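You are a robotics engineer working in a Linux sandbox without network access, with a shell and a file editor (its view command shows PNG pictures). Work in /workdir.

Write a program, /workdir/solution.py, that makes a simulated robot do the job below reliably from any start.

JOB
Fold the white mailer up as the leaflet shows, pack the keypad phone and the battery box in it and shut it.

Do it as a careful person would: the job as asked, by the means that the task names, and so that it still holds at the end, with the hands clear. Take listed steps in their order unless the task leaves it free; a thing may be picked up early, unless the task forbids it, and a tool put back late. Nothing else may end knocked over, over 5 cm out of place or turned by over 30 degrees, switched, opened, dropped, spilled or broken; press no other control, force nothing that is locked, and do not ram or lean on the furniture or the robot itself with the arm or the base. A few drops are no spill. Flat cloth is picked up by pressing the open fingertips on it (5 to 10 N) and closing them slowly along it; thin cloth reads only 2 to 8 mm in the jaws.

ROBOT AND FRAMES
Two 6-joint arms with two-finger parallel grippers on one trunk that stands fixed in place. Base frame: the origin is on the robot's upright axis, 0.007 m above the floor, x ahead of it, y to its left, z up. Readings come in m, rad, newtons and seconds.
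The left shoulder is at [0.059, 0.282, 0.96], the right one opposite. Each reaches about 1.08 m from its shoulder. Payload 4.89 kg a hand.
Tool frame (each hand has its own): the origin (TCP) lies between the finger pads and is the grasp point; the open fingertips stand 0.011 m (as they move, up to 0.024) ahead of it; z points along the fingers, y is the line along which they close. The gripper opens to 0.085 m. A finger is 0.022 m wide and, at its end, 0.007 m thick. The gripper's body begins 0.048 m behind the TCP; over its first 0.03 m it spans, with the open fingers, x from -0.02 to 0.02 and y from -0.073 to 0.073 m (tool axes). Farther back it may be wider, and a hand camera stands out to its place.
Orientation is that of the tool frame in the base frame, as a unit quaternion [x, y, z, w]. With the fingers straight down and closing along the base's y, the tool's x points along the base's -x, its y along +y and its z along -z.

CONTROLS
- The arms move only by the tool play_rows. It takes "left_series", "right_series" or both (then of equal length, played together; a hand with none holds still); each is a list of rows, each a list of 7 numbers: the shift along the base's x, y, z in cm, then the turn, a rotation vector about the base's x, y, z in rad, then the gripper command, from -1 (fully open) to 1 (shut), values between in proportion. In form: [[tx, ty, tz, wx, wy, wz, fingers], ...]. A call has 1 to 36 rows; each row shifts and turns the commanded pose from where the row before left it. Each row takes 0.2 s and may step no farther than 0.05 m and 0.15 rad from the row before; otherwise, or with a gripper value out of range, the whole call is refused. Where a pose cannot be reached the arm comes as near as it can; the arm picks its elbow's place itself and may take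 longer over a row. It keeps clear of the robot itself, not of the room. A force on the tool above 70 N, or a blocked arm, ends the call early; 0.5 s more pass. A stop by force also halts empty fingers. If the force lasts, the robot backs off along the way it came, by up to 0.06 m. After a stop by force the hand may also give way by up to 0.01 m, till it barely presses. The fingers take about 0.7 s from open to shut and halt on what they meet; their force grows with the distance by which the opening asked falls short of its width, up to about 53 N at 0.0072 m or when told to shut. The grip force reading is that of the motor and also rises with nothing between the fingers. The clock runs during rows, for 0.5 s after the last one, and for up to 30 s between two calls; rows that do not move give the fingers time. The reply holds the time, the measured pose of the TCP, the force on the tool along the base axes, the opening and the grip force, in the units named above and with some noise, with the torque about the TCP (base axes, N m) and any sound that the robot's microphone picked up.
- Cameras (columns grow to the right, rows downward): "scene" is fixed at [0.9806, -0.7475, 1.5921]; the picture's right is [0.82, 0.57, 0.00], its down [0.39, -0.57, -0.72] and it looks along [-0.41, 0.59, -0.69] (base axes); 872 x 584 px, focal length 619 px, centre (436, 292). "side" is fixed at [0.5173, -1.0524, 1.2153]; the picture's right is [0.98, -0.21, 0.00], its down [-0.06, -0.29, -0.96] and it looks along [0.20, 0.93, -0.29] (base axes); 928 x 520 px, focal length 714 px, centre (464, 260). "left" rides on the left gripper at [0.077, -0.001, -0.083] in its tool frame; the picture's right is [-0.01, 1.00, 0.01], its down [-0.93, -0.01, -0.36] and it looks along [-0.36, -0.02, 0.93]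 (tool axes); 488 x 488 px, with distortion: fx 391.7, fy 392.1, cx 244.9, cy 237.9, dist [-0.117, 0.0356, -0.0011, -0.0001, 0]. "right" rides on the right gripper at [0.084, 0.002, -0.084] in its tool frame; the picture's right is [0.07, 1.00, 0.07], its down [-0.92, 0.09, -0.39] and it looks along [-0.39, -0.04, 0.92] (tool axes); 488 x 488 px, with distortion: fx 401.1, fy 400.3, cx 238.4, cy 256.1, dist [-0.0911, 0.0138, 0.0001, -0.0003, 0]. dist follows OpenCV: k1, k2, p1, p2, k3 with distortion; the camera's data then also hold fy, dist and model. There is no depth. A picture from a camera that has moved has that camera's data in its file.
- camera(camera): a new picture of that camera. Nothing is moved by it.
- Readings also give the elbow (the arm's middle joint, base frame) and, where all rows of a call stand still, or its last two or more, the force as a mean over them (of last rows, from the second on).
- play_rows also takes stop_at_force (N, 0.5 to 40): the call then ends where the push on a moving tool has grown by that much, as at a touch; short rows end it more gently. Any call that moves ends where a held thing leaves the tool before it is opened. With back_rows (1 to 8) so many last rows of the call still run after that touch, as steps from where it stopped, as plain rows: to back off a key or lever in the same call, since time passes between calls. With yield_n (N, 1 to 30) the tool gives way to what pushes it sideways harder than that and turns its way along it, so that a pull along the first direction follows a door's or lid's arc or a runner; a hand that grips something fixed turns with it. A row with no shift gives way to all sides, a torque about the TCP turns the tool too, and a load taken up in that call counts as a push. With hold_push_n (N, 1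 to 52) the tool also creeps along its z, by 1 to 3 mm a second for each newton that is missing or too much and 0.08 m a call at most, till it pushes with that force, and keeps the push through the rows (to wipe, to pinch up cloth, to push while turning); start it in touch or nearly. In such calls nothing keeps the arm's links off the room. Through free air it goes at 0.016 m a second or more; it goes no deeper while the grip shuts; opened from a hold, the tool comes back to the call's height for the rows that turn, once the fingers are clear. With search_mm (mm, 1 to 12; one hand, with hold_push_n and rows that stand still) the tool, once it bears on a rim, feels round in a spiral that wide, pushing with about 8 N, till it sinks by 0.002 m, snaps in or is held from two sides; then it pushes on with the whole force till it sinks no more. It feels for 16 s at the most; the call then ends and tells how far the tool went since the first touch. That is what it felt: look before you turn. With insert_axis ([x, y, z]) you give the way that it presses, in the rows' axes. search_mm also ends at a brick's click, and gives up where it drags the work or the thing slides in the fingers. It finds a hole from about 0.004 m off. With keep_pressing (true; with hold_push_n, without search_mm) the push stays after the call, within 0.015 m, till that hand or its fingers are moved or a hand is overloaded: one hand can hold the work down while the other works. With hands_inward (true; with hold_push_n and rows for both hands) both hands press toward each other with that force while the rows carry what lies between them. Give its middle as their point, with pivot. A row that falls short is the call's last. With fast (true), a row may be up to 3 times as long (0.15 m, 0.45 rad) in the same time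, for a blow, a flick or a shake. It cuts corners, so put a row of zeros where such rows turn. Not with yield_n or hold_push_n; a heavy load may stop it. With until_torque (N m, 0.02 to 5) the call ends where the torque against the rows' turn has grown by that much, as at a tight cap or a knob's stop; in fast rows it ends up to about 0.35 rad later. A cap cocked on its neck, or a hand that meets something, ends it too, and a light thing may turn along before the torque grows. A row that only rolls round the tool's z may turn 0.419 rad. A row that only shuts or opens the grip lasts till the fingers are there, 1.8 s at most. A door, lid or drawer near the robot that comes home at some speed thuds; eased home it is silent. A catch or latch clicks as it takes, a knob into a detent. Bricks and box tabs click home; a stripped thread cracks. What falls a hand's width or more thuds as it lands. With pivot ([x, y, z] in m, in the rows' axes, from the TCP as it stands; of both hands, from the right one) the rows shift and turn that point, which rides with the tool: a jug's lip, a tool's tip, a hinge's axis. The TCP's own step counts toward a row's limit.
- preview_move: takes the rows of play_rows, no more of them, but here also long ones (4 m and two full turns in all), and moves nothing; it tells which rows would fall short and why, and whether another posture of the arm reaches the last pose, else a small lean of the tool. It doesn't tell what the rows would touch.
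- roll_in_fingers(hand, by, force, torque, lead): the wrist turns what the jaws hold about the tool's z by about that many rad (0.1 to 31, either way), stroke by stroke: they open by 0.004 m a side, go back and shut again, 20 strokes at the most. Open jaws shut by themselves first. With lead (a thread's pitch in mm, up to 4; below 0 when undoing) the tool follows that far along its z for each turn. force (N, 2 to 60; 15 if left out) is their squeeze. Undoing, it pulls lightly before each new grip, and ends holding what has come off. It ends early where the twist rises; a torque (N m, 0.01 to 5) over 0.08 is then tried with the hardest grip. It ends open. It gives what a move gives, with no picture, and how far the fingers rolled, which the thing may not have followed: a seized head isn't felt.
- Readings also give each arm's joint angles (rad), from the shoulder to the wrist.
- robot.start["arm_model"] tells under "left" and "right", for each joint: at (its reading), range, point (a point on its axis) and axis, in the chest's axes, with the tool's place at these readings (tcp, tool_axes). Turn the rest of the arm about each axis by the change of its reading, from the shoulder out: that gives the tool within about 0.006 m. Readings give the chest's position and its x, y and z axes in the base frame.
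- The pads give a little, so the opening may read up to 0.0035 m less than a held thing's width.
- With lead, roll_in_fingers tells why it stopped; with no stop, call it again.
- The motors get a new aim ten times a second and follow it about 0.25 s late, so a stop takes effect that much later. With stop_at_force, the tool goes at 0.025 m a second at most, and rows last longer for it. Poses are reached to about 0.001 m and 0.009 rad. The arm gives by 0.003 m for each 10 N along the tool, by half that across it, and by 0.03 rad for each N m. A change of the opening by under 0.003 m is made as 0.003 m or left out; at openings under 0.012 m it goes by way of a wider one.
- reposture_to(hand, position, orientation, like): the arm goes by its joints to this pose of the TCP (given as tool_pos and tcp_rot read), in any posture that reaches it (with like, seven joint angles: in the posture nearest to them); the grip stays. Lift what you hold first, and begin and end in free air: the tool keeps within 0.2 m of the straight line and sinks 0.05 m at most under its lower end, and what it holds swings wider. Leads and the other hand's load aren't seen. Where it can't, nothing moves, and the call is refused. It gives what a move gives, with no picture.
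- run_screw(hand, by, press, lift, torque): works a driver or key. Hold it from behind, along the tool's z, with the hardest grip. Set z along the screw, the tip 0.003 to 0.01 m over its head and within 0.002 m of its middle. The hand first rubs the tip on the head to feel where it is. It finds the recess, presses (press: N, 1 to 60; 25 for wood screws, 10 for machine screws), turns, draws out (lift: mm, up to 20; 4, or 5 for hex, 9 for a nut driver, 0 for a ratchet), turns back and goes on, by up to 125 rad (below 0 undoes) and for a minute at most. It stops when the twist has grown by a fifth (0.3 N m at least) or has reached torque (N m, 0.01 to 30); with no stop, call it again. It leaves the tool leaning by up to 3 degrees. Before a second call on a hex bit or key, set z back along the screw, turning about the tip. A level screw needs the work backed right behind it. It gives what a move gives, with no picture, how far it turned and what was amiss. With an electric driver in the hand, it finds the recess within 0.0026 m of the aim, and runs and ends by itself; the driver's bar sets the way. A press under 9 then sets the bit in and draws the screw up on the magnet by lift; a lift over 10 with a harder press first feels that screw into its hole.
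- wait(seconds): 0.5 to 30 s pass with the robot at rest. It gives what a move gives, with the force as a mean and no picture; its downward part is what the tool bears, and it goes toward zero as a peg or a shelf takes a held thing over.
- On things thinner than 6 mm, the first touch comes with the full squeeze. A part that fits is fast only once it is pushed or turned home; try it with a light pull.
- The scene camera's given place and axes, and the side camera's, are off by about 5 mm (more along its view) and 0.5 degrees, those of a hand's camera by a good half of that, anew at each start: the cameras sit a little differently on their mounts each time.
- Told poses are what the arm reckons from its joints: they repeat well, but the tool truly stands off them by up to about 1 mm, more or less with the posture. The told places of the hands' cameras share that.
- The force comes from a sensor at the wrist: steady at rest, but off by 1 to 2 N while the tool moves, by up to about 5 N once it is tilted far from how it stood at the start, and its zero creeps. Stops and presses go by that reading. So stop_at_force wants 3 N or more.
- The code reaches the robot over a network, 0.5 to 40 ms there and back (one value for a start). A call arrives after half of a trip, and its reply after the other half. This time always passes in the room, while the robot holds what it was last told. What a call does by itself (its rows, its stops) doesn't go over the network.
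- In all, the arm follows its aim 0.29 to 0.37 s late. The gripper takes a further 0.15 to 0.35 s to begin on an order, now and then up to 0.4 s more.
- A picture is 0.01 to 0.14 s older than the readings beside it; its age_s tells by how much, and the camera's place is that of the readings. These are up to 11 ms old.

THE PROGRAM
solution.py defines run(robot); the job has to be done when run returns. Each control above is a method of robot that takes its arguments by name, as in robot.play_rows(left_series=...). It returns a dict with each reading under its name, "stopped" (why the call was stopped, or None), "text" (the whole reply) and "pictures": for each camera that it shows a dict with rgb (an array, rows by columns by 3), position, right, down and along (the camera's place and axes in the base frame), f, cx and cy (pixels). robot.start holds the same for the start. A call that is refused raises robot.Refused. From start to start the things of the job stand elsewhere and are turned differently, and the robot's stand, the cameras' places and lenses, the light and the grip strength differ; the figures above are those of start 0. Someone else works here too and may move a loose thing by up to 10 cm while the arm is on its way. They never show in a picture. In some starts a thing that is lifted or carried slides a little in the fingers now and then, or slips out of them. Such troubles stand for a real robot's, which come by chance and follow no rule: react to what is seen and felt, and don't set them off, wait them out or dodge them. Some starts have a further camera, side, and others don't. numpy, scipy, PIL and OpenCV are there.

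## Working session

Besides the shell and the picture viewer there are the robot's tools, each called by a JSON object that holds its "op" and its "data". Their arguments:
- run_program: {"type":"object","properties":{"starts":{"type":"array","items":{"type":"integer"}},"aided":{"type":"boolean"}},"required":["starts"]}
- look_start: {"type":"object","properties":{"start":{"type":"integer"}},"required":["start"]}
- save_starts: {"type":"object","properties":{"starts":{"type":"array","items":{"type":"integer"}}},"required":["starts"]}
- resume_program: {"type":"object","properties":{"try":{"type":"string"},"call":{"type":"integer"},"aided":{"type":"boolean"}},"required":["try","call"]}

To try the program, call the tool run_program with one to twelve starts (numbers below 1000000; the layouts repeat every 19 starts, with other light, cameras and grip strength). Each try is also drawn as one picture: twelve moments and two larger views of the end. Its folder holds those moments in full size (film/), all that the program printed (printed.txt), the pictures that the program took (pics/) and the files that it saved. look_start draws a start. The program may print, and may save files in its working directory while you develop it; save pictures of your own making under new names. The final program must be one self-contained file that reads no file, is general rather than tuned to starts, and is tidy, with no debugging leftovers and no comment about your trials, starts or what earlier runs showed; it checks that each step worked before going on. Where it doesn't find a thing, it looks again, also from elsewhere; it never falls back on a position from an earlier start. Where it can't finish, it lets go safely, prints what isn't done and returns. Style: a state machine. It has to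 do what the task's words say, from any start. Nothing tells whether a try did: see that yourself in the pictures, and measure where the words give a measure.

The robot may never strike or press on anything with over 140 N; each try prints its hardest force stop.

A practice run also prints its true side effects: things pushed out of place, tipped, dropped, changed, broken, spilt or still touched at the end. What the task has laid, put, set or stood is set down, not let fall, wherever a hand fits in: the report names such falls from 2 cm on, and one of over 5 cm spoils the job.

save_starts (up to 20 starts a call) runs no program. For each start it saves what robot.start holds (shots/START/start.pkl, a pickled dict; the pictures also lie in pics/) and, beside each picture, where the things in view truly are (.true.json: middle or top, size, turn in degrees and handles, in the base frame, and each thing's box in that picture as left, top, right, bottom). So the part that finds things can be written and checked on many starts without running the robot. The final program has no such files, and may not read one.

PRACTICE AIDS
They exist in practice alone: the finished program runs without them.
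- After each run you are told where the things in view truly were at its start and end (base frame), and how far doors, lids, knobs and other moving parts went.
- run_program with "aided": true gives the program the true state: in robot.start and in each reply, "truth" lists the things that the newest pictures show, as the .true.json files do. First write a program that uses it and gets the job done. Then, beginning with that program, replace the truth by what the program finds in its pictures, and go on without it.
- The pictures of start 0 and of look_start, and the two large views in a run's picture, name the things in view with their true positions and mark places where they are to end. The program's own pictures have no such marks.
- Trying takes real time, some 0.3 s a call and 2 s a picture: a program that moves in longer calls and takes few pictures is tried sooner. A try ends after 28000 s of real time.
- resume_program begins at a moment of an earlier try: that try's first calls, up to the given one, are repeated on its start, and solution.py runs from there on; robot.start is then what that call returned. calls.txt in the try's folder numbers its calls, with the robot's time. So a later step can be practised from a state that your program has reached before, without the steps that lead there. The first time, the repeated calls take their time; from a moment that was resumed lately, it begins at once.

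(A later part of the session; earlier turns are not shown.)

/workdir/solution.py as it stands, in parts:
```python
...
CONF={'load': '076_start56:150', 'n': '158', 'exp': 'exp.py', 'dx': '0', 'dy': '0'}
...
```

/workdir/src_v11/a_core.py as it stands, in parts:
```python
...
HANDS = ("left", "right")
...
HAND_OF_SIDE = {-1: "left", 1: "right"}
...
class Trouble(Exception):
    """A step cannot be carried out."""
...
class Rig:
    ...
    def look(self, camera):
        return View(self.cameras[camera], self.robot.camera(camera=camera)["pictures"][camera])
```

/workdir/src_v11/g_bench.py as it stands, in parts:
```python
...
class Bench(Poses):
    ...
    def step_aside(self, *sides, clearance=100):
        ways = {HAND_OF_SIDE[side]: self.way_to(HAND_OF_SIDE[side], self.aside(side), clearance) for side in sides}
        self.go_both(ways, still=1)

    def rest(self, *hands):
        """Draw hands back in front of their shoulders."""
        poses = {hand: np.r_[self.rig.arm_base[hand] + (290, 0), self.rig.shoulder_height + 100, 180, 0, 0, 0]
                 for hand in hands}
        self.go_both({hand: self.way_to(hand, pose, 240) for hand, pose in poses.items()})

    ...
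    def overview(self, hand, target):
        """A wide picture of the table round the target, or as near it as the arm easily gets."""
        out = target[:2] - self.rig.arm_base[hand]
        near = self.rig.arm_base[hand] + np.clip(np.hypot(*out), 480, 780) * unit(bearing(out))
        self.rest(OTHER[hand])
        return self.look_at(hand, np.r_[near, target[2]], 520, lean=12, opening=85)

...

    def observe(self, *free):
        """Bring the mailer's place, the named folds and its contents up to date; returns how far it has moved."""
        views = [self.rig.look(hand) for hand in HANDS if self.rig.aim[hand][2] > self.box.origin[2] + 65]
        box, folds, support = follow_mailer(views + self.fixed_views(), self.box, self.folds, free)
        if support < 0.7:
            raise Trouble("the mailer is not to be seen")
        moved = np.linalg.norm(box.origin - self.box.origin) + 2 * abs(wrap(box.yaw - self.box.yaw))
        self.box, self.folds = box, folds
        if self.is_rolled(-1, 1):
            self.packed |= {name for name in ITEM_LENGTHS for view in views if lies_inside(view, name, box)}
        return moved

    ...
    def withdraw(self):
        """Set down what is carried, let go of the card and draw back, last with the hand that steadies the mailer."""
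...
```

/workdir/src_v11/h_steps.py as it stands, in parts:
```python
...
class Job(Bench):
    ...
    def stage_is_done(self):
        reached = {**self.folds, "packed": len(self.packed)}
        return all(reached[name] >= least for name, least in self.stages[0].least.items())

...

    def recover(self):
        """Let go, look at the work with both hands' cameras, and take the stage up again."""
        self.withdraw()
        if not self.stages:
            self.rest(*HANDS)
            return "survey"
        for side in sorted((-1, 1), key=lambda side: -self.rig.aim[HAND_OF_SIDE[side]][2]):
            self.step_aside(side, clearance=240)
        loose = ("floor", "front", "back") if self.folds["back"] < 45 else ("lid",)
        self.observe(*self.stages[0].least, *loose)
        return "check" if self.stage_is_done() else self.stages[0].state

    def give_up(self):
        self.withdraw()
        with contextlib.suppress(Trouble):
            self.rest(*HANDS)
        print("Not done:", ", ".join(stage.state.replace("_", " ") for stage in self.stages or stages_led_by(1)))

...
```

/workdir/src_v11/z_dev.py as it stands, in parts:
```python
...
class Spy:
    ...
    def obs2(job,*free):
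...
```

```bash
cd /workdir && cat src/c_vision.py && cat ed.py && cat src/z_dev.py
```

```text
# ---------------------------------------------------------------- pictures

EDGE_SECTOR = 15


def tint(colours):
    """Hue-like coordinates that change little with the light."""
    logs = np.log(colours + 8)
    return np.stack([logs[..., 0] - logs[..., 1], logs[..., 1] - logs[..., 2]], -1)


class Camera:
    """What is learnt of a camera: how it sits off its told place, and the colours it gives to table and card."""

    def __init__(self):
        self.mount = np.zeros(6)
        self.top = self.card = None

    def is_bare(self, colours):
        """Which colours are those of the table's top."""
        apart = np.linalg.norm(tint(self.card) - tint(self.top))
        like = np.linalg.norm(tint(colours) - tint(self.top), axis=-1) < 0.42 * apart
        return like & (colours[..., 0] > 0.35 * self.top[0])


class View:
    """A picture with its camera."""

    def __init__(self, camera, picture):
        self.camera = camera
        self.told_eye = 1000 * np.array(picture["position"], float)
        told_axes = np.array([picture[key] for key in ("right", "down", "along")]).T
        self.told_axes = Rotation.from_matrix(told_axes).as_matrix()
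        self.focal = np.array([picture["f"], picture.get("fy", picture["f"])])
        self.centre = np.array([picture["cx"], picture["cy"]]) - 0.5
        self.distortion = picture.get("dist", np.zeros(5))
        self.rgb = np.asarray(picture["rgb"], np.float32)
        self.smooth = cv2.GaussianBlur(self.rgb, (0, 0), 0.7)

    @property
    def eye(self):
        return self.told_eye + self.told_axes @ self.camera.mount[:3]

    def project(self, points):
        local = (points - self.eye) @ self.told_axes @ cv2.Rodrigues(np.radians(self.camera.mount[3:]))[0]
        x, y = np.moveaxis(np.clip(local[..., :2] / np.maximum(local[..., 2:], 1.0), -4, 4), -1, 0)
        k1, k2, p1, p2, k3 = self.distortion
        r2 = np.minimum(x * x + y * y, 1.5)
        gain = 1 + r2 * (k1 + r2 * (k2 + r2 * k3))
        bent = [x * gain + 2 * p1 * x * y + p2 * (r2 + 2 * x * x), y * gain + p1 * (r2 + 2 * y * y) + 2 * p2 * x * y]
        return np.stack(bent, -1) * self.focal + self.centre

    def scale(self, point):
        """Pixels to the millimetre at a point."""
        return self.focal[0] / np.linalg.norm(point - self.eye)

    def shows(self, pixels, margin=1):
        return np.all((pixels > margin) & (pixels < np.array(self.rgb.shape[1::-1]) - 1 - margin), -1)

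    def colours(self, pixels):
        return cv2.remap(self.smooth, pixels.astype(np.float32), None, cv2.INTER_LINEAR,
                         borderMode=cv2.BORDER_REPLICATE)

    def learn_colours(self, blank):
        """Take the colours of table and card from either side of the flat blank's outline."""
        for key, offset in (("top", 14), ("card", -10)):
            pixels = self.project(blank.to_base(np.c_[OUTLINE + offset * OUTLINE_NORMALS, np.zeros(len(OUTLINE))]))
            setattr(self.camera, key, np.median(self.colours(pixels[None, self.shows(pixels)])[0], 0))

    def edge_votes(self, point, tolerance):
        """For each direction and pixel: how much the picture speaks for or against a rim of the card there.

        The tolerance is a length at the given point. Card is mostly the brighter side of a rim, and in the shade it
        takes on the table's tint. Plain, lit table speaks strongly against a rim; the black hands give no vote.
        """
        def grown(mask, size):
            return cv2.dilate(np.float32(mask), np.ones((size, size)))

        size = 2 * int(round(tolerance * self.scale(point) - 0.5)) + 1
        palest, brightest = (extreme(self.smooth / self.camera.card, 2) for extreme in (np.min, np.max))
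        white = np.percentile(palest, 97)
        bare = self.camera.is_bare(self.smooth)
        seen = 1 - grown(1 - grown(bare | (brightest > 0.27 * white), 5), 11)
        down, right = np.gradient(cv2.GaussianBlur(np.log(self.smooth[..., 2] + 30), (0, 0), 0.7))
        slope, way = np.hypot(right, down) / 0.025, bearing((right, down))
        by_card = grown((palest > 0.35 * white) & (palest > 0.7 * brightest) & ~bare, 5)
        strength = np.clip(slope - 0.6, 0, 1) * seen * np.maximum(by_card, 0.6)
        rising = np.array([strength * (np.abs(wrap(way - direction)) < 24) for direction in range(0, 360, EDGE_SECTOR)])
        plain = bare & (slope < 1) & (self.smooth[..., 0] > 0.7 * white * self.camera.top[0])
        amid_table = 1 - grown(~plain, size + 2 * int(self.scale(point)) + 4)
        falling = 0.8 * np.roll(rising, len(rising) // 2, 0) * (1 - grown(amid_table, size + 12))
        return (np.array([grown(layer, size) for layer in np.maximum(rising, falling)]) - 0.3 - amid_table) * seen


class Chart:
    """A level grid over the work area; rows run along y and columns along x."""

    def __init__(self, low, high, z, cell):
        self.low, self.z, self.cell = np.array(low, float), z, cell
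        self.size = ((high - self.low) // cell).astype(int)

    @property
    def points(self):
        x, y = np.meshgrid(*(low + self.cell * np.arange(size) for low, size in zip(self.low, self.size)))
        return np.stack([x, y, np.full(x.shape, self.z)], -1)

    def draw(self, view):
        """The view's colours on the grid, and where it has any."""
        pixels = view.project(self.points)
        return view.colours(pixels), view.shows(pixels)

    def cells(self, points):
        """Row and column indices of points."""
        cells = np.round((np.asarray(points)[..., :2] - self.low) / self.cell)
        cells = np.clip(cells, 0, self.size - 1).astype(int)
        return cells[..., 1], cells[..., 0]


WORK_AREA = (80, -1000), (1360, 1048)


def search_blank(view, z):
    """The place at height z where the picture's bright outline is most like the flat blank's."""
    chart = Chart(*WORK_AREA, z, 8)
    colours, seen = chart.draw(view)
    blue = cv2.GaussianBlur(np.log(colours[..., 2] + 30), (0, 0), 0.8)
    slope = np.stack(np.gradient(blue)[::-1]) * ndimage.binary_erosion(seen, iterations=2)
    spectrum = np.fft.rfft2(slope / (np.hypot(*slope) + 0.04))
    best = -np.inf, None
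    for yaw in range(0, 360, 4):
        turn = turn_z(yaw)[:2, :2]
        columns, rows = np.round(OUTLINE @ turn.T / chart.cell).astype(int).T
        stencil = np.zeros(slope.shape)
        for axis in (0, 1):
            np.add.at(stencil[axis], (rows, columns), -OUTLINE_NORMALS @ turn[axis])
        match = np.fft.irfft2((spectrum * np.conj(np.fft.rfft2(stencil))).sum(0), blue.shape) / len(OUTLINE)
        if match.max() > best[0]:
            best = match.max(), Frame(*chart.points[np.unravel_index(match.argmax(), match.shape)], yaw)
    return best


def rim_contrast(view, frame, folds, reach, doubtful):
    """For the rim points in sight: how sharply white gives way to brown or dark at each step across the rim."""
    points, tangents = rim_seen_from(view.eye, frame, folds)
    pixels = view.project(points)
    along = view.project(points + tangents) - pixels
    inward = np.c_[along[:, 1], -along[:, 0]] / (np.hypot(*along.T)[:, None] + 1e-9)
    index = np.flatnonzero(view.shows(pixels, 3) & in_sight(view.eye, frame, folds, doubtful))
    half = max(3, int(2 * reach * view.scale(frame.origin)))
    steps = np.arange(-half - 2, half + 3) / 2
    contrast = np.zeros((0, len(steps) - 4))
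    if len(index):
        colours = view.colours(pixels[index, None] + steps[:, None] * inward[index, None])
        outer, inner = colours[:, :-4] + 10, colours[:, 4:] + 10
        brighter = (inner[..., 2] - outer[..., 2]) / (colours[..., 2].max(1, keepdims=True) + 10)
        contrast = np.maximum(brighter, 0)
    return index, pixels[index], inward[index], steps[2:-2], contrast


def match_rim(view, frame, folds, reach, doubtful):
    """Where the picture shows each rim point's edge: indices, pixels, normals and the count in sight."""
    index, pixels, inward, steps, contrast = rim_contrast(view, frame, folds, reach, doubtful)
    rows = np.arange(len(index))
    peaks = (contrast[:, 1:-1] >= contrast[:, :-2]) & (contrast[:, 1:-1] > contrast[:, 2:])
    merit = peaks * np.minimum(contrast[:, 1:-1], 0.25) * (1 - 0.5 * (steps[1:-1] / steps[-1]) ** 2)
    at = merit.argmax(1) + 1
    before, peak, after = (contrast[rows, at + k] for k in (-1, 0, 1))
    offset = steps[at] + 0.25 * (after - before) / np.maximum(2 * peak - before - after, 1e-6)
    found = merit.max(1) > 0.07
    return index[found], (pixels + offset[:, None] * inward)[found], inward[found], len(index)


MOUNT_DOUBT = np.array([4.0, 4.0, 4.0, 0.4, 0.4, 0.4])


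def fit_mailer(views, frame, folds, free=(), reaches=(8, 4, 2, 2), height=False, cameras=(), doubtful=()):
    """Fit the mailer's place, the free folds and the given cameras' mounts to the rims in the views.

    Returns the frame, the folds and the share of the rim in sight that the pictures bear out.
    """
    mounts = [camera.mount for camera in cameras]

    def unpack(values):
        for k, mount in enumerate(mounts):
            mount[:] = values[4 + len(free) + 6 * k:][:6]
        return Frame(*values[:4]), {**folds, **dict(zip(free, values[4:]))}

    def misfit(values, matches):
        state = unpack(values)
        return np.concatenate([((view.project(rim_seen_from(view.eye, *state)[0][index]) - pixels) * inward).sum(1)
                               for view, (index, pixels, inward, _) in zip(views, matches)])

    values = np.r_[frame.origin, frame.yaw, [folds[name] for name in free], np.ravel(mounts)]
    prior = np.r_[values[:4 + len(free)], np.zeros(6 * len(mounts))]
    doubt = np.r_[20, 20, 30 if height else 1e-3, 10, [15] * len(free), np.tile(MOUNT_DOUBT, len(mounts))]
    for reach in reaches:
        matches = [match_rim(view, *unpack(values), reach, doubtful) for view in views]
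        errors = misfit(values, matches)
        slopes = np.stack([misfit(values + 0.01 * step, matches) - errors for step in np.eye(len(values))], 1) / 0.01
        change = np.zeros(len(values))
        for tolerance in np.geomspace(reach, 0.6, 8):
            weights = 0.5 / (1 + ((errors + slopes @ change) / tolerance) ** 2) ** 2
            change = -np.linalg.solve((slopes.T * weights) @ slopes + np.diag(doubt ** -2.0),
                                      (slopes.T * weights) @ errors + (values - prior) / doubt ** 2)
        values = values + change
    support = np.sum(np.abs(misfit(values, matches)) < 1.2) / max(60, sum(match[3] for match in matches))
    return *unpack(values), support


def find_blank(view, heights):
    """The flat blank's frame in one view, and the share of its rim that is borne out."""
    guess = max((search_blank(view, z) for z in heights), key=lambda found: found[0])[1]
    frame, _, support = fit_mailer([view], guess, {}, reaches=(16, 10, 6, 3, 3), height=True)
    return frame, support


def rim_vote(view, votes, points, tangents):
    """A view's vote on each rim point; the closer the view, the more it counts."""
    pixels = view.project(points)
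    along = np.moveaxis(view.project(points + tangents) - pixels, -1, 0)
    sectors = np.round((bearing(along) - 90) / EDGE_SECTOR).astype(int) % len(votes)
    shown = view.shows(pixels)
    columns, rows = np.moveaxis(np.round(pixels).astype(int), -1, 0) * shown
    weights = np.minimum(view.focal[0] / np.linalg.norm(points - view.eye, axis=-1), 1.2)
    return votes[sectors, rows, columns] * shown * weights


def poll(ballots, frame, folds, doubtful=()):
    """The sums of the votes for and against a state of the mailer, for each view with its edge votes."""
    sums = []
    for view, votes in ballots.items():
        used = in_sight(view.eye, frame, folds, doubtful)
        cast = rim_vote(view, votes, *(part[used] for part in rim_seen_from(view.eye, frame, folds)))
        sums.append((cast[cast > 0].sum(), cast[cast < 0].sum()))
    return np.array(sums)


def agreement(sums):
    """The share of the votes that are in favour, leaving out the worst view, which an arm may block."""
    ayes, noes = (sums.sum(0) - np.vstack([sums, (0, 0)])).T
    return np.max(ayes / np.maximum(ayes - noes, 80))


def scan_folds(ballots, frame, folds, free):
    """Try the free folds through their whole range, parents first, and keep the angles with most votes."""
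    folds = dict(folds)
    for k, name in enumerate(free):
        def merit(posture):
            votes = poll(ballots, frame, {**folds, **posture}, free[k + 1:])
            return votes.sum() - 0.05 * abs(posture[name] - folds[name])

        folds.update(max(postures(name), key=merit))
    return folds


def search_place(views, frame, folds, doubtful):
    """The place within a hand's length of the frame for which the sure panels get most votes."""
    steps = np.arange(-130, 131, 10)
    shifts = np.stack(np.meshgrid(steps, steps, 0), -1).reshape(-1, 1, 3)
    frames = [Frame(*frame.origin, frame.yaw + turn) for turn in range(-40, 41, 4)]
    total = np.zeros((len(frames), len(shifts)))
    for view in views:
        votes = view.edge_votes(frame.origin, 6)
        for tally, turned in zip(total, frames):
            used = np.flatnonzero(in_sight(view.eye, turned, folds, doubtful))[::2]
            points, tangents = rim_seen_from(view.eye, turned, folds)
            tally += rim_vote(view, votes, points[used] + shifts, tangents[used]).sum(1)
    turn, shift = np.unravel_index(total.argmax(), total.shape)
    return Frame(*(frame.origin + shifts[shift, 0]), frames[turn].yaw)


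def follow_mailer(views, frame, folds, free):
    """Find the mailer, where it was or nearby, and its free folds; also gives how well the pictures agree.

    If the floor is free, the blank may have tipped over onto its lid.
    """
    ballots = {view: view.edge_votes(frame.origin, 1.5) for view in views}
    free = [name for name in PANELS if name in free]
    scanned = [name for name in free if name != "floor"]

    def settle(place, angles):
        place = fit_mailer(views, place, angles, reaches=(10, 5, 2), doubtful=scanned)[0]
        place, angles, _ = fit_mailer(views, place, scan_folds(ballots, place, angles, scanned), free, reaches=(4, 2, 2))
        return place, angles, agreement(poll(ballots, place, angles))

    found = [settle(frame, folds)]
    if found[0][2] < 0.9:
        tipped = [{**folds, "floor": -tilt, "back": tilt} for tilt in (13, 27) if "floor" in free]
        found += [settle(search_place(views, frame, guess, scanned), guess) for guess in ({**folds, "floor": 0}, *tipped)]
    return max(found, key=lambda result: result[2])
def sub(f,a,b,n=1):
    p='/workdir/src/'+[x for x in __import__('os').listdir('/workdir/src') if x.startswith(f+'_')][0]
    s=open(p).read(); assert a in s,('missing',a[:60]); assert n!=1 or s.count(a)==1,('many',a[:60]); open(p,'w').write(s.replace(a,b))
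def put(f,code):
    """replace (or append) the methods/functions given in code"""
    import re
    p='/workdir/src/'+[x for x in __import__('os').listdir('/workdir/src') if x.startswith(f+'_')][0]
    s=open(p).read(); code=code.strip('\n')+'\n'; ind=re.match(' *',code).group()
    for blk in re.split(r'\n+(?=%sdef )'%ind,code):
        blk=blk.rstrip('\n')+'\n'; name=re.match(r' *def (\w+)',blk).group(1)
        m=re.search(r'^%sdef %s\(.*\n(?:(?:%s .*)?\n)*'%(ind,name,ind),s,re.M)
        if m:
            old=m.group(); s=s[:m.start()]+blk+old[len(old.rstrip('\n'))+1:]+s[m.end():]
        else: s=s.rstrip('\n')+('\n\n' if ind else '\n\n\n')+blk
    open(p,'w').write(s)
import sys, pickle, time
np.set_printoptions(suppress=True, precision=1, linewidth=200)
SHORT={'front wall':'F','back wall':'B','lid':'L','tuck flap':'T','left front ear':'lfe','right front ear':'rfe','left back ear':'lbe','right back ear':'rbe','left outer wall':'lo','right outer wall':'ro','left wall top':'lt','right wall top':'rt','left inner wall':'li','right inner wall':'ri','left lid wing':'lw','right lid wing':'rw'}
class Spy:
    def __init__(s,robot):
        s.r=robot; s.start=robot.start; s.Refused=robot.Refused; s.n=0; s.T={}; s.fresh={}; s.take(robot.start); s.frame=None; s.job=None; s.shown={}
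    def take(s,r):
        s.fresh={t['name']:t for t in r.get('truth',[])}; s.T.update(s.fresh)
    def __getattr__(s,name):
        def call(**kw):
            r=getattr(s.r,name)(**kw); s.n+=1; s.take(r)
            if name=='camera' and getattr(s.job,'box',None):
                j=s.job; c=kw['camera']
                pickle.dump(dict(camera=c,picture=r['pictures'][c],mount=j.rig.cameras[c].mount.copy(),colours=(j.rig.cameras[c].top,j.rig.cameras[c].card),truth=dict(s.T),box=(*j.box.origin,j.box.yaw),folds=dict(j.folds),state=j.state,aim=dict(j.rig.aim)),open(f'v{s.n:03d}_{c}.pk','wb'))
            return r
        return call
    def true_frame(s,z=None):
        m=s.T['white mailer']; return Frame(*(1000*np.array(m['centre'][:2])),1000*m['foot_top_z'][0] if z is None else z,m['yaw'])
    def angle(s,k): return s.T['white mailer '+[a for a,b in SHORT.items() if b==k][0]]['now']
    def log(s,rig,hands,tag):
        r=rig.reading; fr=getattr(s.job,'box',None) or s.frame or Frame(0,0,0,0); out=f"#{s.n} t{r['t']:.0f} {tag}"
        f3=lambda v,d=1:','.join(f'{x:.{d}f}' for x in v)
        for h in HANDS:
            F=rig.force(h)@fr.axes
            if h in hands:
                p=rig.pose(h,rig.aim[h][6]); out+=f" {h[0].upper()}({f3((p[:3]-fr.origin)@fr.axes,0)}) e({f3((p-rig.aim[h])[:3]@fr.axes,0)}) F({f3(F,0)})"+(f" w{rig.opening(h):.0f}" if rig.opening(h)>1 else '')+(f" [{rig.aim[h][6]:.1f}>{rig.opening(h):.1f}/{r[h+'_grasp_force']:.1f}]" if tag in('grip_gently','carry','set_down') else '')
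            elif np.linalg.norm(F)>4: out+=f" {h[0]}F({f3(F,0)})"
        if 'white mailer' in s.fresh:
            m=s.T['white mailer']; b=f"box({f3((1000*np.array(m['centre'])-fr.origin)@fr.axes,0)} {wrap(m['yaw']-fr.yaw):.0f}/{m['tilt']})"
            if s.shown.get('box')!=b: out+=' '+b
            s.shown['box']=b
        for k,v in SHORT.items():
            t=s.fresh.get('white mailer '+k)
            if t and abs(t['now']-s.shown.get(v,0))>0.5: out+=f" {v}={t['now']:.0f}"; s.shown[v]=t['now']
        t=s.T.get('leaflet')
        if t:
            lf=Frame(*(1000*np.array(t['centre'][:2])),1000*t['foot_top_z'][0],t['yaw']); k=f"LEAF({f3(lf.origin[:2],0)} {lf.yaw:.0f})"
            if s.shown.get('leaf')!=k: print('>',k,s.n)
            s.shown['leaf']=k; g=lf.to_base([(x,-96+193*u,265*u) for x in range(-210,211,15) for u in np.linspace(0,1,20)])
            for h in hands:
                p=rig.pose(h); R=tool_of(p)[1]
                d=min(np.linalg.norm(g-p[:3]-R.apply(q[:3]),axis=1).min()-q[3] for q in((0,0,0,12),(0,0,-85,60),(80,0,-125,28),(0,0,-150,45),(0,0,-210,42),(0,0,-266,55)))
                if d<110: out+=f' near{d:.0f}'
        extra=[('touch' if 'as much as was asked' in l else l[:160]) for l in r['text'].split('\n') if not l.startswith(('left_','right_','chest','t:','left joints allow','right joints allow','stops so far'))]
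        print(out.replace('-0,','0,').replace('-0)','0)'),*extra)
def spy_on():
    move=Rig.move_hands; wait=Rig.wait
    def caller():
        f=sys._getframe(2)
        while f.f_code.co_name in('move','move_hands','go','go_both','both','press_on'): f=f.f_back
        return f.f_code.co_name
    def move_hands(rig,ways,**kw):
        ok=move(rig,ways,**kw)
        if not globals().get('QUIET'): rig.robot.log(rig,ways,caller())
        return ok
    def wait2(rig,t):
        wait(rig,t); rig.robot.log(rig,(),'wait')
    Rig.move_hands=move_hands; Rig.wait=wait2
    obs=Bench.observe; note=Bench.note_items; fm=follow_mailer; ps=plan_slide; last={}
    def fm2(*a):
        t=time.process_time(); r=fm(*a); last.update(s=r[2],t=time.process_time()-t); return r
    def ps2(*a):
        r=ps(*a); g=r[1][-1][1][-1] if r[1] else a[0]
        print('> plan',a[0].origin,round(wrap(a[0].yaw)),r[0],[('d' if c is None else 'c')+str(len(fr)) for c,fr in r[1]],g.origin[:2].round(),round(wrap(g.yaw))); return r
    globals().update(follow_mailer=fm2,plan_slide=ps2)
    def obs2(job,*free):
        try: return obs(job,*free)
        finally:
            spy=job.rig.robot; out=f"> obs sup {last['s']:.2f} {last['t']:.1f}s"
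            if 'white mailer' in spy.T:
                tf=spy.true_frame(); out+=f" err {tf.to_local(job.box.origin)} {wrap(job.box.yaw-tf.yaw):.1f}"
            for k in free:
                if k in job.folds:
                    t=spy.T.get('white mailer '+TN.get(k,''),{}).get('now'); out+=f" {SHORT.get(TN.get(k),k)}={job.folds[k]:.0f}"+('' if t is None else f"/{t:.0f}"+'!!'*bool(abs(t-job.folds[k])>8))
                    if 'trust' in CONF and t is not None and abs(t-job.folds[k])>8: job.folds[k]=t
            print(out,*job.packed)
    def note2(job,views):
        r=note(job,views); out='  items'
        for n in r:
            it=job.items[n]; t=job.rig.robot.T.get({'phone':'keypad phone'}.get(n,n)); out+=f" {n[:5]} {it.frame.origin[:2].round()} {it.length:.0f}x{it.width:.0f}"
            if t: out+=f" err {it.frame.to_local(1000*np.array(t['centre'])).round()} {wrap(it.frame.yaw-t['yaw'],90):.0f}"
        print(out); return r
    oc=Bench.off_centre
    def oc2(job,hand,n):
        r=oc(job,hand,n); u=np.r_[unit(job.rig.aim[hand][3]),0]; t=job.rig.robot.T.get({'phone':'keypad phone'}.get(n,n))
        print(f'> off {n[:5]} {r@u:.0f}',f"true {(1000*np.array(t['centre'])-job.rig.aim[hand][:3])@u:.0f} tilt {t['tilt']}" if t else '',f'lean {job.rig.aim[hand][4:6]@u[:2]:.0f}'); return r
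    Bench.off_centre=oc2; Bench.observe=obs2; Bench.note_items=note2
TN={'front':'front wall','back':'back wall','lid':'lid','flap':'tuck flap'}
for _s,_n in((-1,'left'),(1,'right')):
    for _k,_v in(('front ear','front ear'),('back ear','back ear'),('outer','outer wall'),('top','wall top'),('inner','inner wall'),('wing','lid wing')): TN[_k,_s]=_n+' '+_v
def load_job(spy):
    if 'load' in CONF:
        import glob
        import os
        def get(x):
            t,n=x.split(':'); return Unpick(open(max(glob.glob(f'/workdir/runs/{t}/s{int(n):03d}_*.pkl'),key=os.path.getmtime),'rb')).load(),n
        d,n=min(map(get,CONF['load'].split(',')),key=lambda g:abs(g[0]['rig'].reading['t']-spy.start['t']))
        job=Job.__new__(Job); job.__dict__=d; job.rig.robot=spy; spy.n=int(CONF.get('n',n))
        if abs(job.rig.reading['t']-spy.start['t'])>3:
            job.rig.reading=spy.start
            for h in HANDS: job.rig.resync(h,job.rig.opening(h))
    else: job=Job(spy)
    spy.job=job; return job
class Pick(pickle.Pickler):
    def persistent_id(s,o): return o.__name__ if isinstance(o,type) and o.__name__ in('Rig','Frame','View','Chart','Table','Item','Stage','Camera') else None
class Unpick(pickle.Unpickler):
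    def persistent_load(s,n): return globals()[n]
def save_job(spy,job):
    job.rig.robot=None
    with open(f's{spy.n:03d}_{job.state}.pkl','wb') as f: Pick(f).dump(job.__dict__)
    job.rig.robot=spy
def run(robot):
    sys.stdout=open('log.txt','w',buffering=1); t0=time.time(); print('begin',time.strftime('%X'))
    spy=Spy(robot); spy_on()
    try:
        if 'exp' in CONF:
            exec(open('/workdir/'+CONF['exp']).read(),globals()); experiment(spy)
        else:
            job=load_job(spy)
            if 'state' in CONF: job.state=CONF['state']
            while job.state and job.state!=CONF.get('until'):
                print('==',job.state,spy.n); job.advance(); save_job(spy,job)
    except Exception:
        import traceback; print(' < '.join(f'{f.name}:{f.lineno}' for f in traceback.extract_tb(sys.exc_info()[2])[::-1]),repr(sys.exc_info()[1])[:300])
    print('real',round(time.time()-t0),time.strftime('%X'))
```

```bash
cd /workdir && cat > /tmp/e.py <<'EOF'
import sys; sys.path.insert(0,'/workdir'); from ed import *
sub('g','''    def observe(self, *free):
        """Bring the mailer's place, the named folds and its contents up to date; returns how far it has moved."""
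        views = [self.rig.look(hand) for hand in HANDS if self.rig.aim[hand][2] > self.box.origin[2] + 65]
''','''    def observe(self, *free, views=None):
        """Bring the mailer's place, the named folds and its contents up to date; returns how far it has moved."""
        views = views or [self.rig.look(hand) for hand in HANDS if self.rig.aim[hand][2] > self.box.origin[2] + 65]
''')
sub('g','''    def rest(self, *hands):''','''    def stand_by(self):
        """Bring the hands from anywhere to their waiting places, the higher one first."""
        for side in sorted((-1, 1), key=lambda side: -self.rig.aim[HAND_OF_SIDE[side]][2]):
            self.step_aside(side, clearance=240)

    def rest(self, *hands):''')
put('h','''
    def recover(self):
        """Let go, look at the work from beside it or, failing that, from above, and take the stage up again."""
        self.withdraw()
        if not self.stages:
            self.rest(*HANDS)
            return "survey"
        loose = ("floor", "front", "back") if self.folds["back"] < 45 else ("lid",)
        self.stand_by()
        try:
            self.observe(*self.stages[0].least, *loose)
        except Trouble:
            views = [self.overview(hand, self.box.origin) for hand in HANDS]
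            self.stand_by()
            self.observe(*self.stages[0].least, *loose, views=views)
        return "check" if self.stage_is_done() else self.stages[0].state
''')
sub('z','''    def obs2(job,*free):
        try: return obs(job,*free)''','''    def obs2(job,*free,**kw):
        if 'blind' in CONF and job.state=='recover' and not kw: raise Trouble('blind')
        try: return obs(job,*free,**kw)''')
EOF
python3 /tmp/e.py; ls runs | tail -20; ls runs/076_start48 | grep pkl; ls runs/076_start56 | grep pkl | tr '\n' ' '; cat build.py
```

```text
071_start104
072_start104
073_start104
074_start104
075_start104
076_start39
076_start40
076_start41
076_start42
076_start43
076_start44
076_start45
076_start46
076_start48
076_start55
076_start56
076_start57
077_start56
078_start56
079_start56
s017_plan.pkl
s017_slide_blank.pkl
s034_drag_blank.pkl
s034_plan.pkl
s048_plan.pkl
s048_slide_blank.pkl
s064_measure.pkl
s064_plan.pkl
s083_lift_front.pkl
s102_check.pkl
s102_raise_back.pkl
s116_check.pkl
s116_fold_front.pkl
s125_check.pkl
s125_fold_back.pkl
s142_recover.pkl
s148_recover.pkl
s154_recover.pkl
s160_recover.pkl
s166_recover.pkl
s172_recover.pkl
s178_give_up.pkl
s179_None.pkl
s017_plan.pkl s017_slide_blank.pkl s034_measure.pkl s034_plan.pkl s053_lift_front.pkl s072_check.pkl s072_raise_back.pkl s086_check.pkl s086_fold_front.pkl s095_check.pkl s095_fold_back.pkl s112_check.pkl s112_fold_ears.pkl s131_check.pkl s131_fold_ears.pkl s150_check.pkl s150_roll_side.pkl s166_recover.pkl s176_roll_side.pkl s206_check.pkl s206_roll_side.pkl s236_check.pkl s236_pack.pkl s275_check.pkl s275_pack.pkl s330_check.pkl s330_fold_wing.pkl s344_check.pkl s344_fold_wing.pkl s358_check.pkl s358_fold_flap.pkl s374_check.pkl s374_tuck_flap.pkl s398_check.pkl s398_press_lid.pkl s406_None.pkl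 s406_check.pkl s406_finish.pkl import sys,glob
parts=sorted(glob.glob('/workdir/src/[a-y]_*.py'))
code=''.join(open(p).read() for p in parts)
open('/workdir/lib.py','w').write(code)
if len(sys.argv)>1 and sys.argv[1]=='final':
    open('/workdir/solution.py','w').write(code)
elif len(sys.argv)>1:
    conf=dict(a.split('=',1) for a in sys.argv[2:])
    open('/workdir/solution.py','w').write(code+'\nCONF='+repr(conf)+'\n'+open('/workdir/src/z_dev.py').read())
```

```bash
cd /workdir && python3 build.py dev load=076_start48:142 blind=1 until=fold_ears; cat lg ln
```

```text
#!/bin/bash
for d in $(ls -d /workdir/runs/*|tail -${1:-1}); do echo $d $(cd $d; ls s*.pkl 2>/dev/null| sed 's/.pkl//'); grep -v '^  *[~^]*$' $d/log.txt; done
#!/bin/bash
# ./ln RUN FROM TO : log lines between call numbers
awk -v a=$2 -v b=$3 '/^#/{n=substr($1,2)+0} n>=a&&n<=b' /workdir/runs/$1/log.txt | cut -c1-${4:-260}
```

{"op": "resume_program", "data": {"try": "076_start48", "call": 142, "aided": true}}

```text
start 48: the program ran to its end; ended at 339 s after 12 calls; force stops 0; side effects: none; picture: runs/080_start48/film.png
truly, at the start (base frame, m): white mailer middle [0.727, 0.19, 0.749], turned 101.0 degrees; keypad phone middle [0.957, -0.03, 0.755], turned 146.0 degrees; white mailer inside top [0.723, 0.189, 0.75], turned 101.0 degrees; battery box middle [0.507, 0.475, 0.756], turned 99.0 degrees; white mailer right lid wing middle [0.544, 0.259, 0.749], turned to 0.0 degrees (shut 90.0, open 0.0); white mailer right back ear middle [0.624, 0.285, 0.749], turned to 0.0 degrees (shut 90.0, open 0.0); white mailer left lid wing middle [0.585, 0.056, 0.749], turned to 0.0 degrees (shut 90.0, open 0.0); white mailer right inner wall middle [0.69, 0.375, 0.749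], turned to 0.0 degrees (shut 90.0, open 0.0); white mailer tuck flap middle [0.488, 0.142, 0.749], turned to -0.0 degrees (shut 90.0, open 0.0); white mailer right wall top middle [0.696, 0.343, 0.749], turned to 0.0 degrees (shut 90.0, open 0.0); white mailer lid middle [0.565, 0.158, 0.749], turned to -0.0 degrees (shut 90.0, open 0.0); white mailer right outer wall middle [0.703, 0.311, 0.749], turned to -0.0 degrees (shut 90.0, open 0.0); white mailer left back ear middle [0.669, 0.062, 0.749], turned to 0.0 degrees (shut 90.0, open 0.0); white mailer back wall middle [0.645, 0.174, 0.749], turned to -0.0 degrees (shut 90.0, open 0.0); white mailer left inner wall middle [0.764, 0.006, 0.749], turned to 0.0 degrees (shut 90.0, open 0.0); white mailer left wall top middle [0.758, 0.037, 0.749], turned to 0.0 degrees (shut 90.0, open 0.0)
truly, at the end (base frame, m): white mailer middle [0.63, 0.144, 0.749], turned -102.0 degrees; keypad phone middle [0.957, -0.03, 0.755], turned 146.0 degrees; white mailer inside top [0.634, 0.143, 0.75], turned -102.0 degrees; battery box middle [0.507, 0.475, 0.756], turned 99.0 degrees; white mailer left lid wing middle [0.717, 0.231, 0.86], turned to 0.2 degrees (shut 90.0, open 0.0); white mailer right lid wing middle [0.672, 0.029, 0.86], turned to 0.1 degrees (shut 90.0, open 0.0); white mailer left front ear middle [0.596, 0.268, 0.776], turned to -6.4 degrees (shut 90.0, open 0.0); white mailer right front ear middle [0.547, 0.046, 0.776], turned to -6.4 degrees (shut 90.0, open 0.0); white mailer left inner wall middle [0.671, 0.328, 0.75], turned to -0.0 degrees (shut 90.0, open 0.0); white mailer right inner wall middle [0.59, -0.039, 0.749], turned to -0.0 degrees (shut 90.0, open 0.0); white mailer left wall top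 middle [0.664, 0.297, 0.749], turned to 1.3 degrees (shut 90.0, open 0.0); white mailer right wall top middle [0.596, -0.008, 0.749], turned to 0.0 degrees (shut 90.0, open 0.0); white mailer left outer wall middle [0.657, 0.264, 0.749], turned to -0.0 degrees (shut 90.0, open 0.0); white mailer right outer wall middle [0.604, 0.024, 0.749], turned to 0.0 degrees (shut 90.0, open 0.0); white mailer tuck flap middle [0.701, 0.129, 0.937], turned to 1.2 degrees (shut 90.0, open 0.0); white mailer left back ear middle [0.713, 0.242, 0.776], turned to -5.1 degrees (shut 90.0, open 0.0)
truly, parts that move: white mailer right lid wing turns from 90 (shut) to 0 (open) degrees: 0 at the start, 0 to 0.1 on the way, 0.1 at the end; white mailer right back ear turns from 90 (shut) to 0 (open) degrees: 0 at the start, -17.1 to 0.1 on the way, -5.1 at the end; white mailer left lid wing turns from 90 (shut) to 0 (open) degrees: 0 at the start, 0 to 0.2 on the way, 0.2 at the end; white mailer right inner wall turns from 90 (shut) to 0 (open) degrees: 0 at the start, 0 to 0 on the way, -0 at the end; white mailer tuck flap turns from 90 (shut) to 0 (open) degrees: -0 at the start, -0 to 1.4 on the way, 1.2 at the end; white mailer right wall top turns from 90 (shut) to 0 (open) degrees: 0 at the start, 0 to 0 on the way, 0 at the end; white mailer lid turns from 90 (shut) to 0 (open) degrees: -0 at the start, -0 to 7.9 on the way, 1.4 at the end; white mailer right outer wall turns from 90 (shut) to 0 (open) degrees: -0 at the start, -0 to 2.2 on the way, 0 at the end
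```

```bash
cd /workdir && ./lg | cut -c1-240
```

```text
/workdir/runs/080_start48 s154_check s154_fold_ears
begin 07:32:47
== recover 142
#143 t314 step_aside L(-181,-71,200) e(-1,-1,0) F(1,0,1) box(1,-1,2 0/0) T=1 lfe=-6 rfe=-6 rbe=-5 lt=1
#144 t316 step_aside R(180,-70,200) e(0,0,0) F(2,0,1)
#145 t321 rest R(610,-155,313) e(-1,0,0) F(0,-1,0) F=84 B=83 L=1 lbe=-5
#146 t324 look_at L(-4,-155,363) e(0,0,0) F(0,0,0) w85
#148 t327 rest L(-210,-334,313) e(0,-1,0) F(0,0,0)
#149 t333 look_at R(132,-118,363) e(-1,0,0) F(1,-1,1) w85
#151 t336 step_aside R(180,-71,200) e(0,-1,0) F(1,-1,1)
#152 t339 step_aside L(-180,-70,200) e(0,0,0) F(1,0,0)
> obs sup 0.94 2.7s err [-1.1  0.4] -0.5 B=82/83 L=3/1
== check 154
real 30 07:33:17
```

```bash
cd /workdir && cp -r src src_v12 && python3 build.py final && python3 -m pyflakes solution.py; cp solution.py solution_v12.py; wc solution.py
```

```text
 1910 11218 94073 solution.py
python3.13: No module named pyflakes
```

{"op": "run_program", "data": {"starts": [112,113,114,115,116,117,118,119,120,121,122,123]}}

```text
start 112: the program ran to its end; ended at 868 s after 417 calls; force stops 0; side effects: none; picture: runs/081_start112/film.png
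truly, at the start (base frame, m): white mailer middle [0.739, -0.286, 0.746], turned 96.0 degrees; keypad phone middle [0.468, 0.098, 0.752], turned -28.0 degrees; white mailer inside top [0.735, -0.286, 0.747], turned 96.0 degrees; battery box middle [0.852, -0.528, 0.753], turned -44.0 degrees; white mailer left lid wing middle [0.585, -0.406, 0.746], turned to 0.0 degrees (shut 90.0, open 0.0); white mailer left back ear middle [0.669, -0.407, 0.746], turned to 0.0 degrees (shut 90.0, open 0.0); white mailer lid middle [0.575, -0.303, 0.746], turned to -0.0 degrees (shut 90.0, open 0.0); white mailer left wall top middle [0.755, -0.441, 0.746], turned to 0.0 degrees (shut 90.0, open 0.0); white mailer left inner wall middle [0.759, -0.473, 0.746], turned to 0.0 degrees (shut 90.0, open 0.0); white mailer left outer wall middle [0.752, -0.408, 0.746], turned to -0.0 degrees (shut 90.0, open 0.0); white mailer tuck flap middle [0.497, -0.311, 0.746], turned to -0.0 degrees (shut 90.0, open 0.0); white mailer back wall middle [0.656, -0.294, 0.746], turned to -0.0 degrees (shut 90.0, open 0.0); white mailer right inner wall middle [0.72, -0.098, 0.746], turned to 0.0 degrees (shut 90.0, open 0.0); white mailer right lid wing middle [0.564, -0.2, 0.746], turned to 0.0 degrees (shut 90.0, open 0.0); white mailer right back ear middle [0.646, -0.181, 0.746], turned to 0.0 degrees (shut 90.0, open 0.0); white mailer right wall top middle [0.723, -0.131, 0.746], turned to 0.0 degrees (shut 90.0, open 0.0)
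truly, at the end (base frame, m): white mailer right wall top middle [0.567, -0.138, 0.805], turned to 91.4 degrees (shut 90.0, open 0.0); white mailer left wall top middle [0.594, 0.04, 0.805], turned to 93.0 degrees (shut 90.0, open 0.0); white mailer right outer wall middle [0.566, -0.141, 0.775], turned to 89.5 degrees (shut 90.0, open 0.0); white mailer left outer wall middle [0.595, 0.044, 0.775], turned to 89.6 degrees (shut 90.0, open 0.0); white mailer right lid wing middle [0.569, -0.128, 0.781], turned to 94.0 degrees (shut 90.0, open 0.0); white mailer left lid wing middle [0.594, 0.031, 0.781], turned to 94.5 degrees (shut 90.0, open 0.0); white mailer right inner wall middle [0.567, -0.134, 0.776], turned to 87.9 degrees (shut 90.0, open 0.0); white mailer left inner wall middle [0.594, 0.037, 0.775], turned to 86.3 degrees (shut 90.0, open 0.0); white mailer lid middle [0.581, -0.049, 0.802], turned to 91.5 degrees (shut 90.0, open 0.0); white mailer front wall middle [0.527, -0.04, 0.775], turned to 89.4 degrees (shut 90.0, open 0.0); white mailer tuck flap middle [0.53, -0.041, 0.774], turned to 88.1 degrees (shut 90.0, open 0.0); white mailer back wall middle [0.633, -0.057, 0.775], turned to 91.1 degrees (shut 90.0, open 0.0); leaflet middle [0.928, 0.074, 0.877], turned -50.0 degrees
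truly, parts that move: white mailer left lid wing turns from 90 (shut) to 0 (open) degrees: 0 at the start, 0 to 163.7 on the way, 94.5 at the end; white mailer left back ear turns from 90 (shut) to 0 (open) degrees: 0 at the start, -16.7 to 159 on the way, 89.5 at the end; white mailer lid turns from 90 (shut) to 0 (open) degrees: -0 at the start, -43.4 to 91.5 on the way, 91.5 at the end; white mailer left wall top turns from 90 (shut) to 0 (open) degrees: 0 at the start, 0 to 98.8 on the way, 93 at the end; white mailer left inner wall turns from 90 (shut) to 0 (open) degrees: 0 at the start, 0 to 108.2 on the way, 86.3 at the end; white mailer left outer wall turns from 90 (shut) to 0 (open) degrees: -0 at the start, -0.1 to 90.5 on the way, 89.6 at the end; white mailer tuck flap turns from 90 (shut) to 0 (open) degrees: -0 at the start, -0.5 to 121.4 on the way, 88.1 at the end; white mailer back wall turns from 90 (shut) to 0 (open) degrees: -0 at the start, -0 to 143.8 on the way, 91.1 at the end
The mailer is folded, packed and shut.

start 113: the program ran to its end; ended at 769 s after 382 calls; force stops 0; side effects: none; picture: runs/081_start113/film.png
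truly, at the start (base frame, m): white mailer middle [0.678, -0.005, 0.734], turned -23.0 degrees; keypad phone middle [0.376, 0.291, 0.74], turned -64.0 degrees; white mailer inside top [0.68, -0.001, 0.736], turned -23.0 degrees; battery box middle [0.762, -0.204, 0.742], turned 90.0 degrees; white mailer left front ear middle [0.542, -0.037, 0.734], turned to -0.0 degrees (shut 90.0, open 0.0); white mailer front wall middle [0.646, -0.082, 0.734], turned to 0.0 degrees (shut 90.0, open 0.0); white mailer left outer wall middle [0.565, 0.042, 0.734], turned to -0.0 degrees (shut 90.0, open 0.0); white mailer left wall top middle [0.534, 0.055, 0.734], turned to 0.0 degrees (shut 90.0, open 0.0); white mailer right front ear middle [0.752, -0.125, 0.734], turned to -0.0 degrees (shut 90.0, open 0.0); white mailer tuck flap middle [0.772, 0.22, 0.734], turned to -0.0 degrees (shut 90.0, open 0.0); white mailer left inner wall middle [0.505, 0.067, 0.734], turned to 0.0 degrees (shut 90.0, open 0.0); white mailer left lid wing middle [0.646, 0.188, 0.734], turned to 0.0 degrees (shut 90.0, open 0.0); white mailer lid middle [0.742, 0.148, 0.734], turned to -0.0 degrees (shut 90.0, open 0.0); white mailer right outer wall middle [0.792, -0.052, 0.734], turned to -0.0 degrees (shut 90.0, open 0.0); white mailer left back ear middle [0.605, 0.114, 0.734], turned to 0.0 degrees (shut 90.0, open 0.0); leaflet middle [0.982, 0.232, 0.866], turned -57.0 degrees
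truly, at the end (base frame, m): white mailer middle [0.621, 0.115, 0.734], turned -98.0 degrees; white mailer left wall top middle [0.634, 0.204, 0.793], turned to 93.5 degrees (shut 90.0, open 0.0); white mailer right wall top middle [0.608, 0.026, 0.793], turned to 92.6 degrees (shut 90.0, open 0.0); white mailer left front ear middle [0.603, 0.209, 0.763], turned to 89.7 degrees (shut 90.0, open 0.0); white mailer left outer wall middle [0.634, 0.208, 0.764], turned to 89.6 degrees (shut 90.0, open 0.0); white mailer right outer wall middle [0.607, 0.023, 0.764], turned to 89.5 degrees (shut 90.0, open 0.0); white mailer left lid wing middle [0.633, 0.195, 0.77], turned to 93.6 degrees (shut 90.0, open 0.0); white mailer right lid wing middle [0.61, 0.035, 0.77], turned to 94.0 degrees (shut 90.0, open 0.0); white mailer left inner wall middle [0.633, 0.201, 0.764], turned to 85.8 degrees (shut 90.0, open 0.0); white mailer right inner wall middle [0.608, 0.03, 0.764], turned to 86.7 degrees (shut 90.0, open 0.0); white mailer lid middle [0.621, 0.115, 0.791], turned to 91.5 degrees (shut 90.0, open 0.0); white mailer front wall middle [0.567, 0.123, 0.764], turned to 89.3 degrees (shut 90.0, open 0.0); white mailer tuck flap middle [0.57, 0.122, 0.763], turned to 88.1 degrees (shut 90.0, open 0.0); white mailer back wall middle [0.674, 0.107, 0.764], turned to 91.1 degrees (shut 90.0, open 0.0); leaflet middle [0.982, 0.232, 0.866], turned -57.0 degrees
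truly, parts that move: white mailer left front ear turns from 90 (shut) to 0 (open) degrees: -0 at the start, -23.1 to 162 on the way, 89.7 at the end; white mailer front wall turns from 90 (shut) to 0 (open) degrees: 0 at the start, 0 to 144.7 on the way, 89.3 at the end; white mailer left outer wall turns from 90 (shut) to 0 (open) degrees: -0 at the start, -0.1 to 90.5 on the way, 89.6 at the end; white mailer left wall top turns from 90 (shut) to 0 (open) degrees: 0 at the start, 0 to 99.1 on the way, 93.5 at the end; white mailer right front ear turns from 90 (shut) to 0 (open) degrees: -0 at the start, -23.1 to 162.8 on the way, 89.5 at the end; white mailer tuck flap turns from 90 (shut) to 0 (open) degrees: -0 at the start, -0.7 to 120.3 on the way, 88.1 at the end; white mailer left inner wall turns from 90 (shut) to 0 (open) degrees: 0 at the start, 0 to 107.7 on the way, 85.8 at the end; white mailer left lid wing turns from 90 (shut) to 0 (open) degrees: 0 at the start, 0 to 162.2 on the way, 93.6 at the end
The mailer is folded, packed and shut.

start 114: the program ran to its end; ended at 819 s after 424 calls; force stops 0; side effects: none; picture: runs/081_start114/film.png
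truly, at the start (base frame, m): white mailer middle [0.677, 0.086, 0.734], turned -141.0 degrees; keypad phone middle [0.943, -0.157, 0.741], turned -34.0 degrees; white mailer inside top [0.68, 0.083, 0.736], turned -141.0 degrees; battery box middle [0.655, 0.3, 0.742], turned 172.0 degrees; white mailer right lid wing middle [0.702, -0.108, 0.734], turned to 0.0 degrees (shut 90.0, open 0.0); white mailer right back ear middle [0.641, -0.049, 0.734], turned to 0.0 degrees (shut 90.0, open 0.0); white mailer left front ear middle [0.714, 0.222, 0.734], turned to -0.0 degrees (shut 90.0, open 0.0); white mailer right inner wall middle [0.531, -0.032, 0.734], turned to -0.0 degrees (shut 90.0, open 0.0); white mailer right wall top middle [0.557, -0.012, 0.734], turned to -0.0 degrees (shut 90.0, open 0.0); white mailer right outer wall middle [0.582, 0.009, 0.734], turned to -0.0 degrees (shut 90.0, open 0.0); white mailer front wall middle [0.625, 0.151, 0.734], turned to 0.0 degrees (shut 90.0, open 0.0); white mailer lid middle [0.782, -0.042, 0.734], turned to -0.0 degrees (shut 90.0, open 0.0); white mailer tuck flap middle [0.831, -0.103, 0.734], turned to -0.0 degrees (shut 90.0, open 0.0); white mailer left wall top middle [0.798, 0.185, 0.734], turned to 0.0 degrees (shut 90.0, open 0.0); white mailer left inner wall middle [0.823, 0.205, 0.734], turned to 0.0 degrees (shut 90.0, open 0.0); white mailer left outer wall middle [0.773, 0.164, 0.734], turned to -0.0 degrees (shut 90.0, open 0.0)
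truly, at the end (base frame, m): white mailer middle [0.621, 0.085, 0.734], turned -96.0 degrees; white mailer right wall top middle [0.611, -0.004, 0.793], turned to 90.0 degrees (shut 90.0, open 0.0); white mailer left wall top middle [0.63, 0.175, 0.793], turned to 91.4 degrees (shut 90.0, open 0.0); white mailer right outer wall middle [0.611, -0.008, 0.764], turned to 89.5 degrees (shut 90.0, open 0.0); white mailer left outer wall middle [0.63, 0.178, 0.764], turned to 89.5 degrees (shut 90.0, open 0.0); white mailer right lid wing middle [0.613, 0.006, 0.769], turned to 94.8 degrees (shut 90.0, open 0.0); white mailer left lid wing middle [0.63, 0.165, 0.769], turned to 93.8 degrees (shut 90.0, open 0.0); white mailer right inner wall middle [0.611, 0.0, 0.764], turned to 89.3 degrees (shut 90.0, open 0.0); white mailer left inner wall middle [0.63, 0.171, 0.764], turned to 87.9 degrees (shut 90.0, open 0.0); white mailer lid middle [0.621, 0.085, 0.791], turned to 91.5 degrees (shut 90.0, open 0.0); white mailer front wall middle [0.567, 0.091, 0.763], turned to 89.3 degrees (shut 90.0, open 0.0); white mailer tuck flap middle [0.57, 0.091, 0.762], turned to 88.1 degrees (shut 90.0, open 0.0); white mailer back wall middle [0.674, 0.08, 0.764], turned to 91.1 degrees (shut 90.0, open 0.0)
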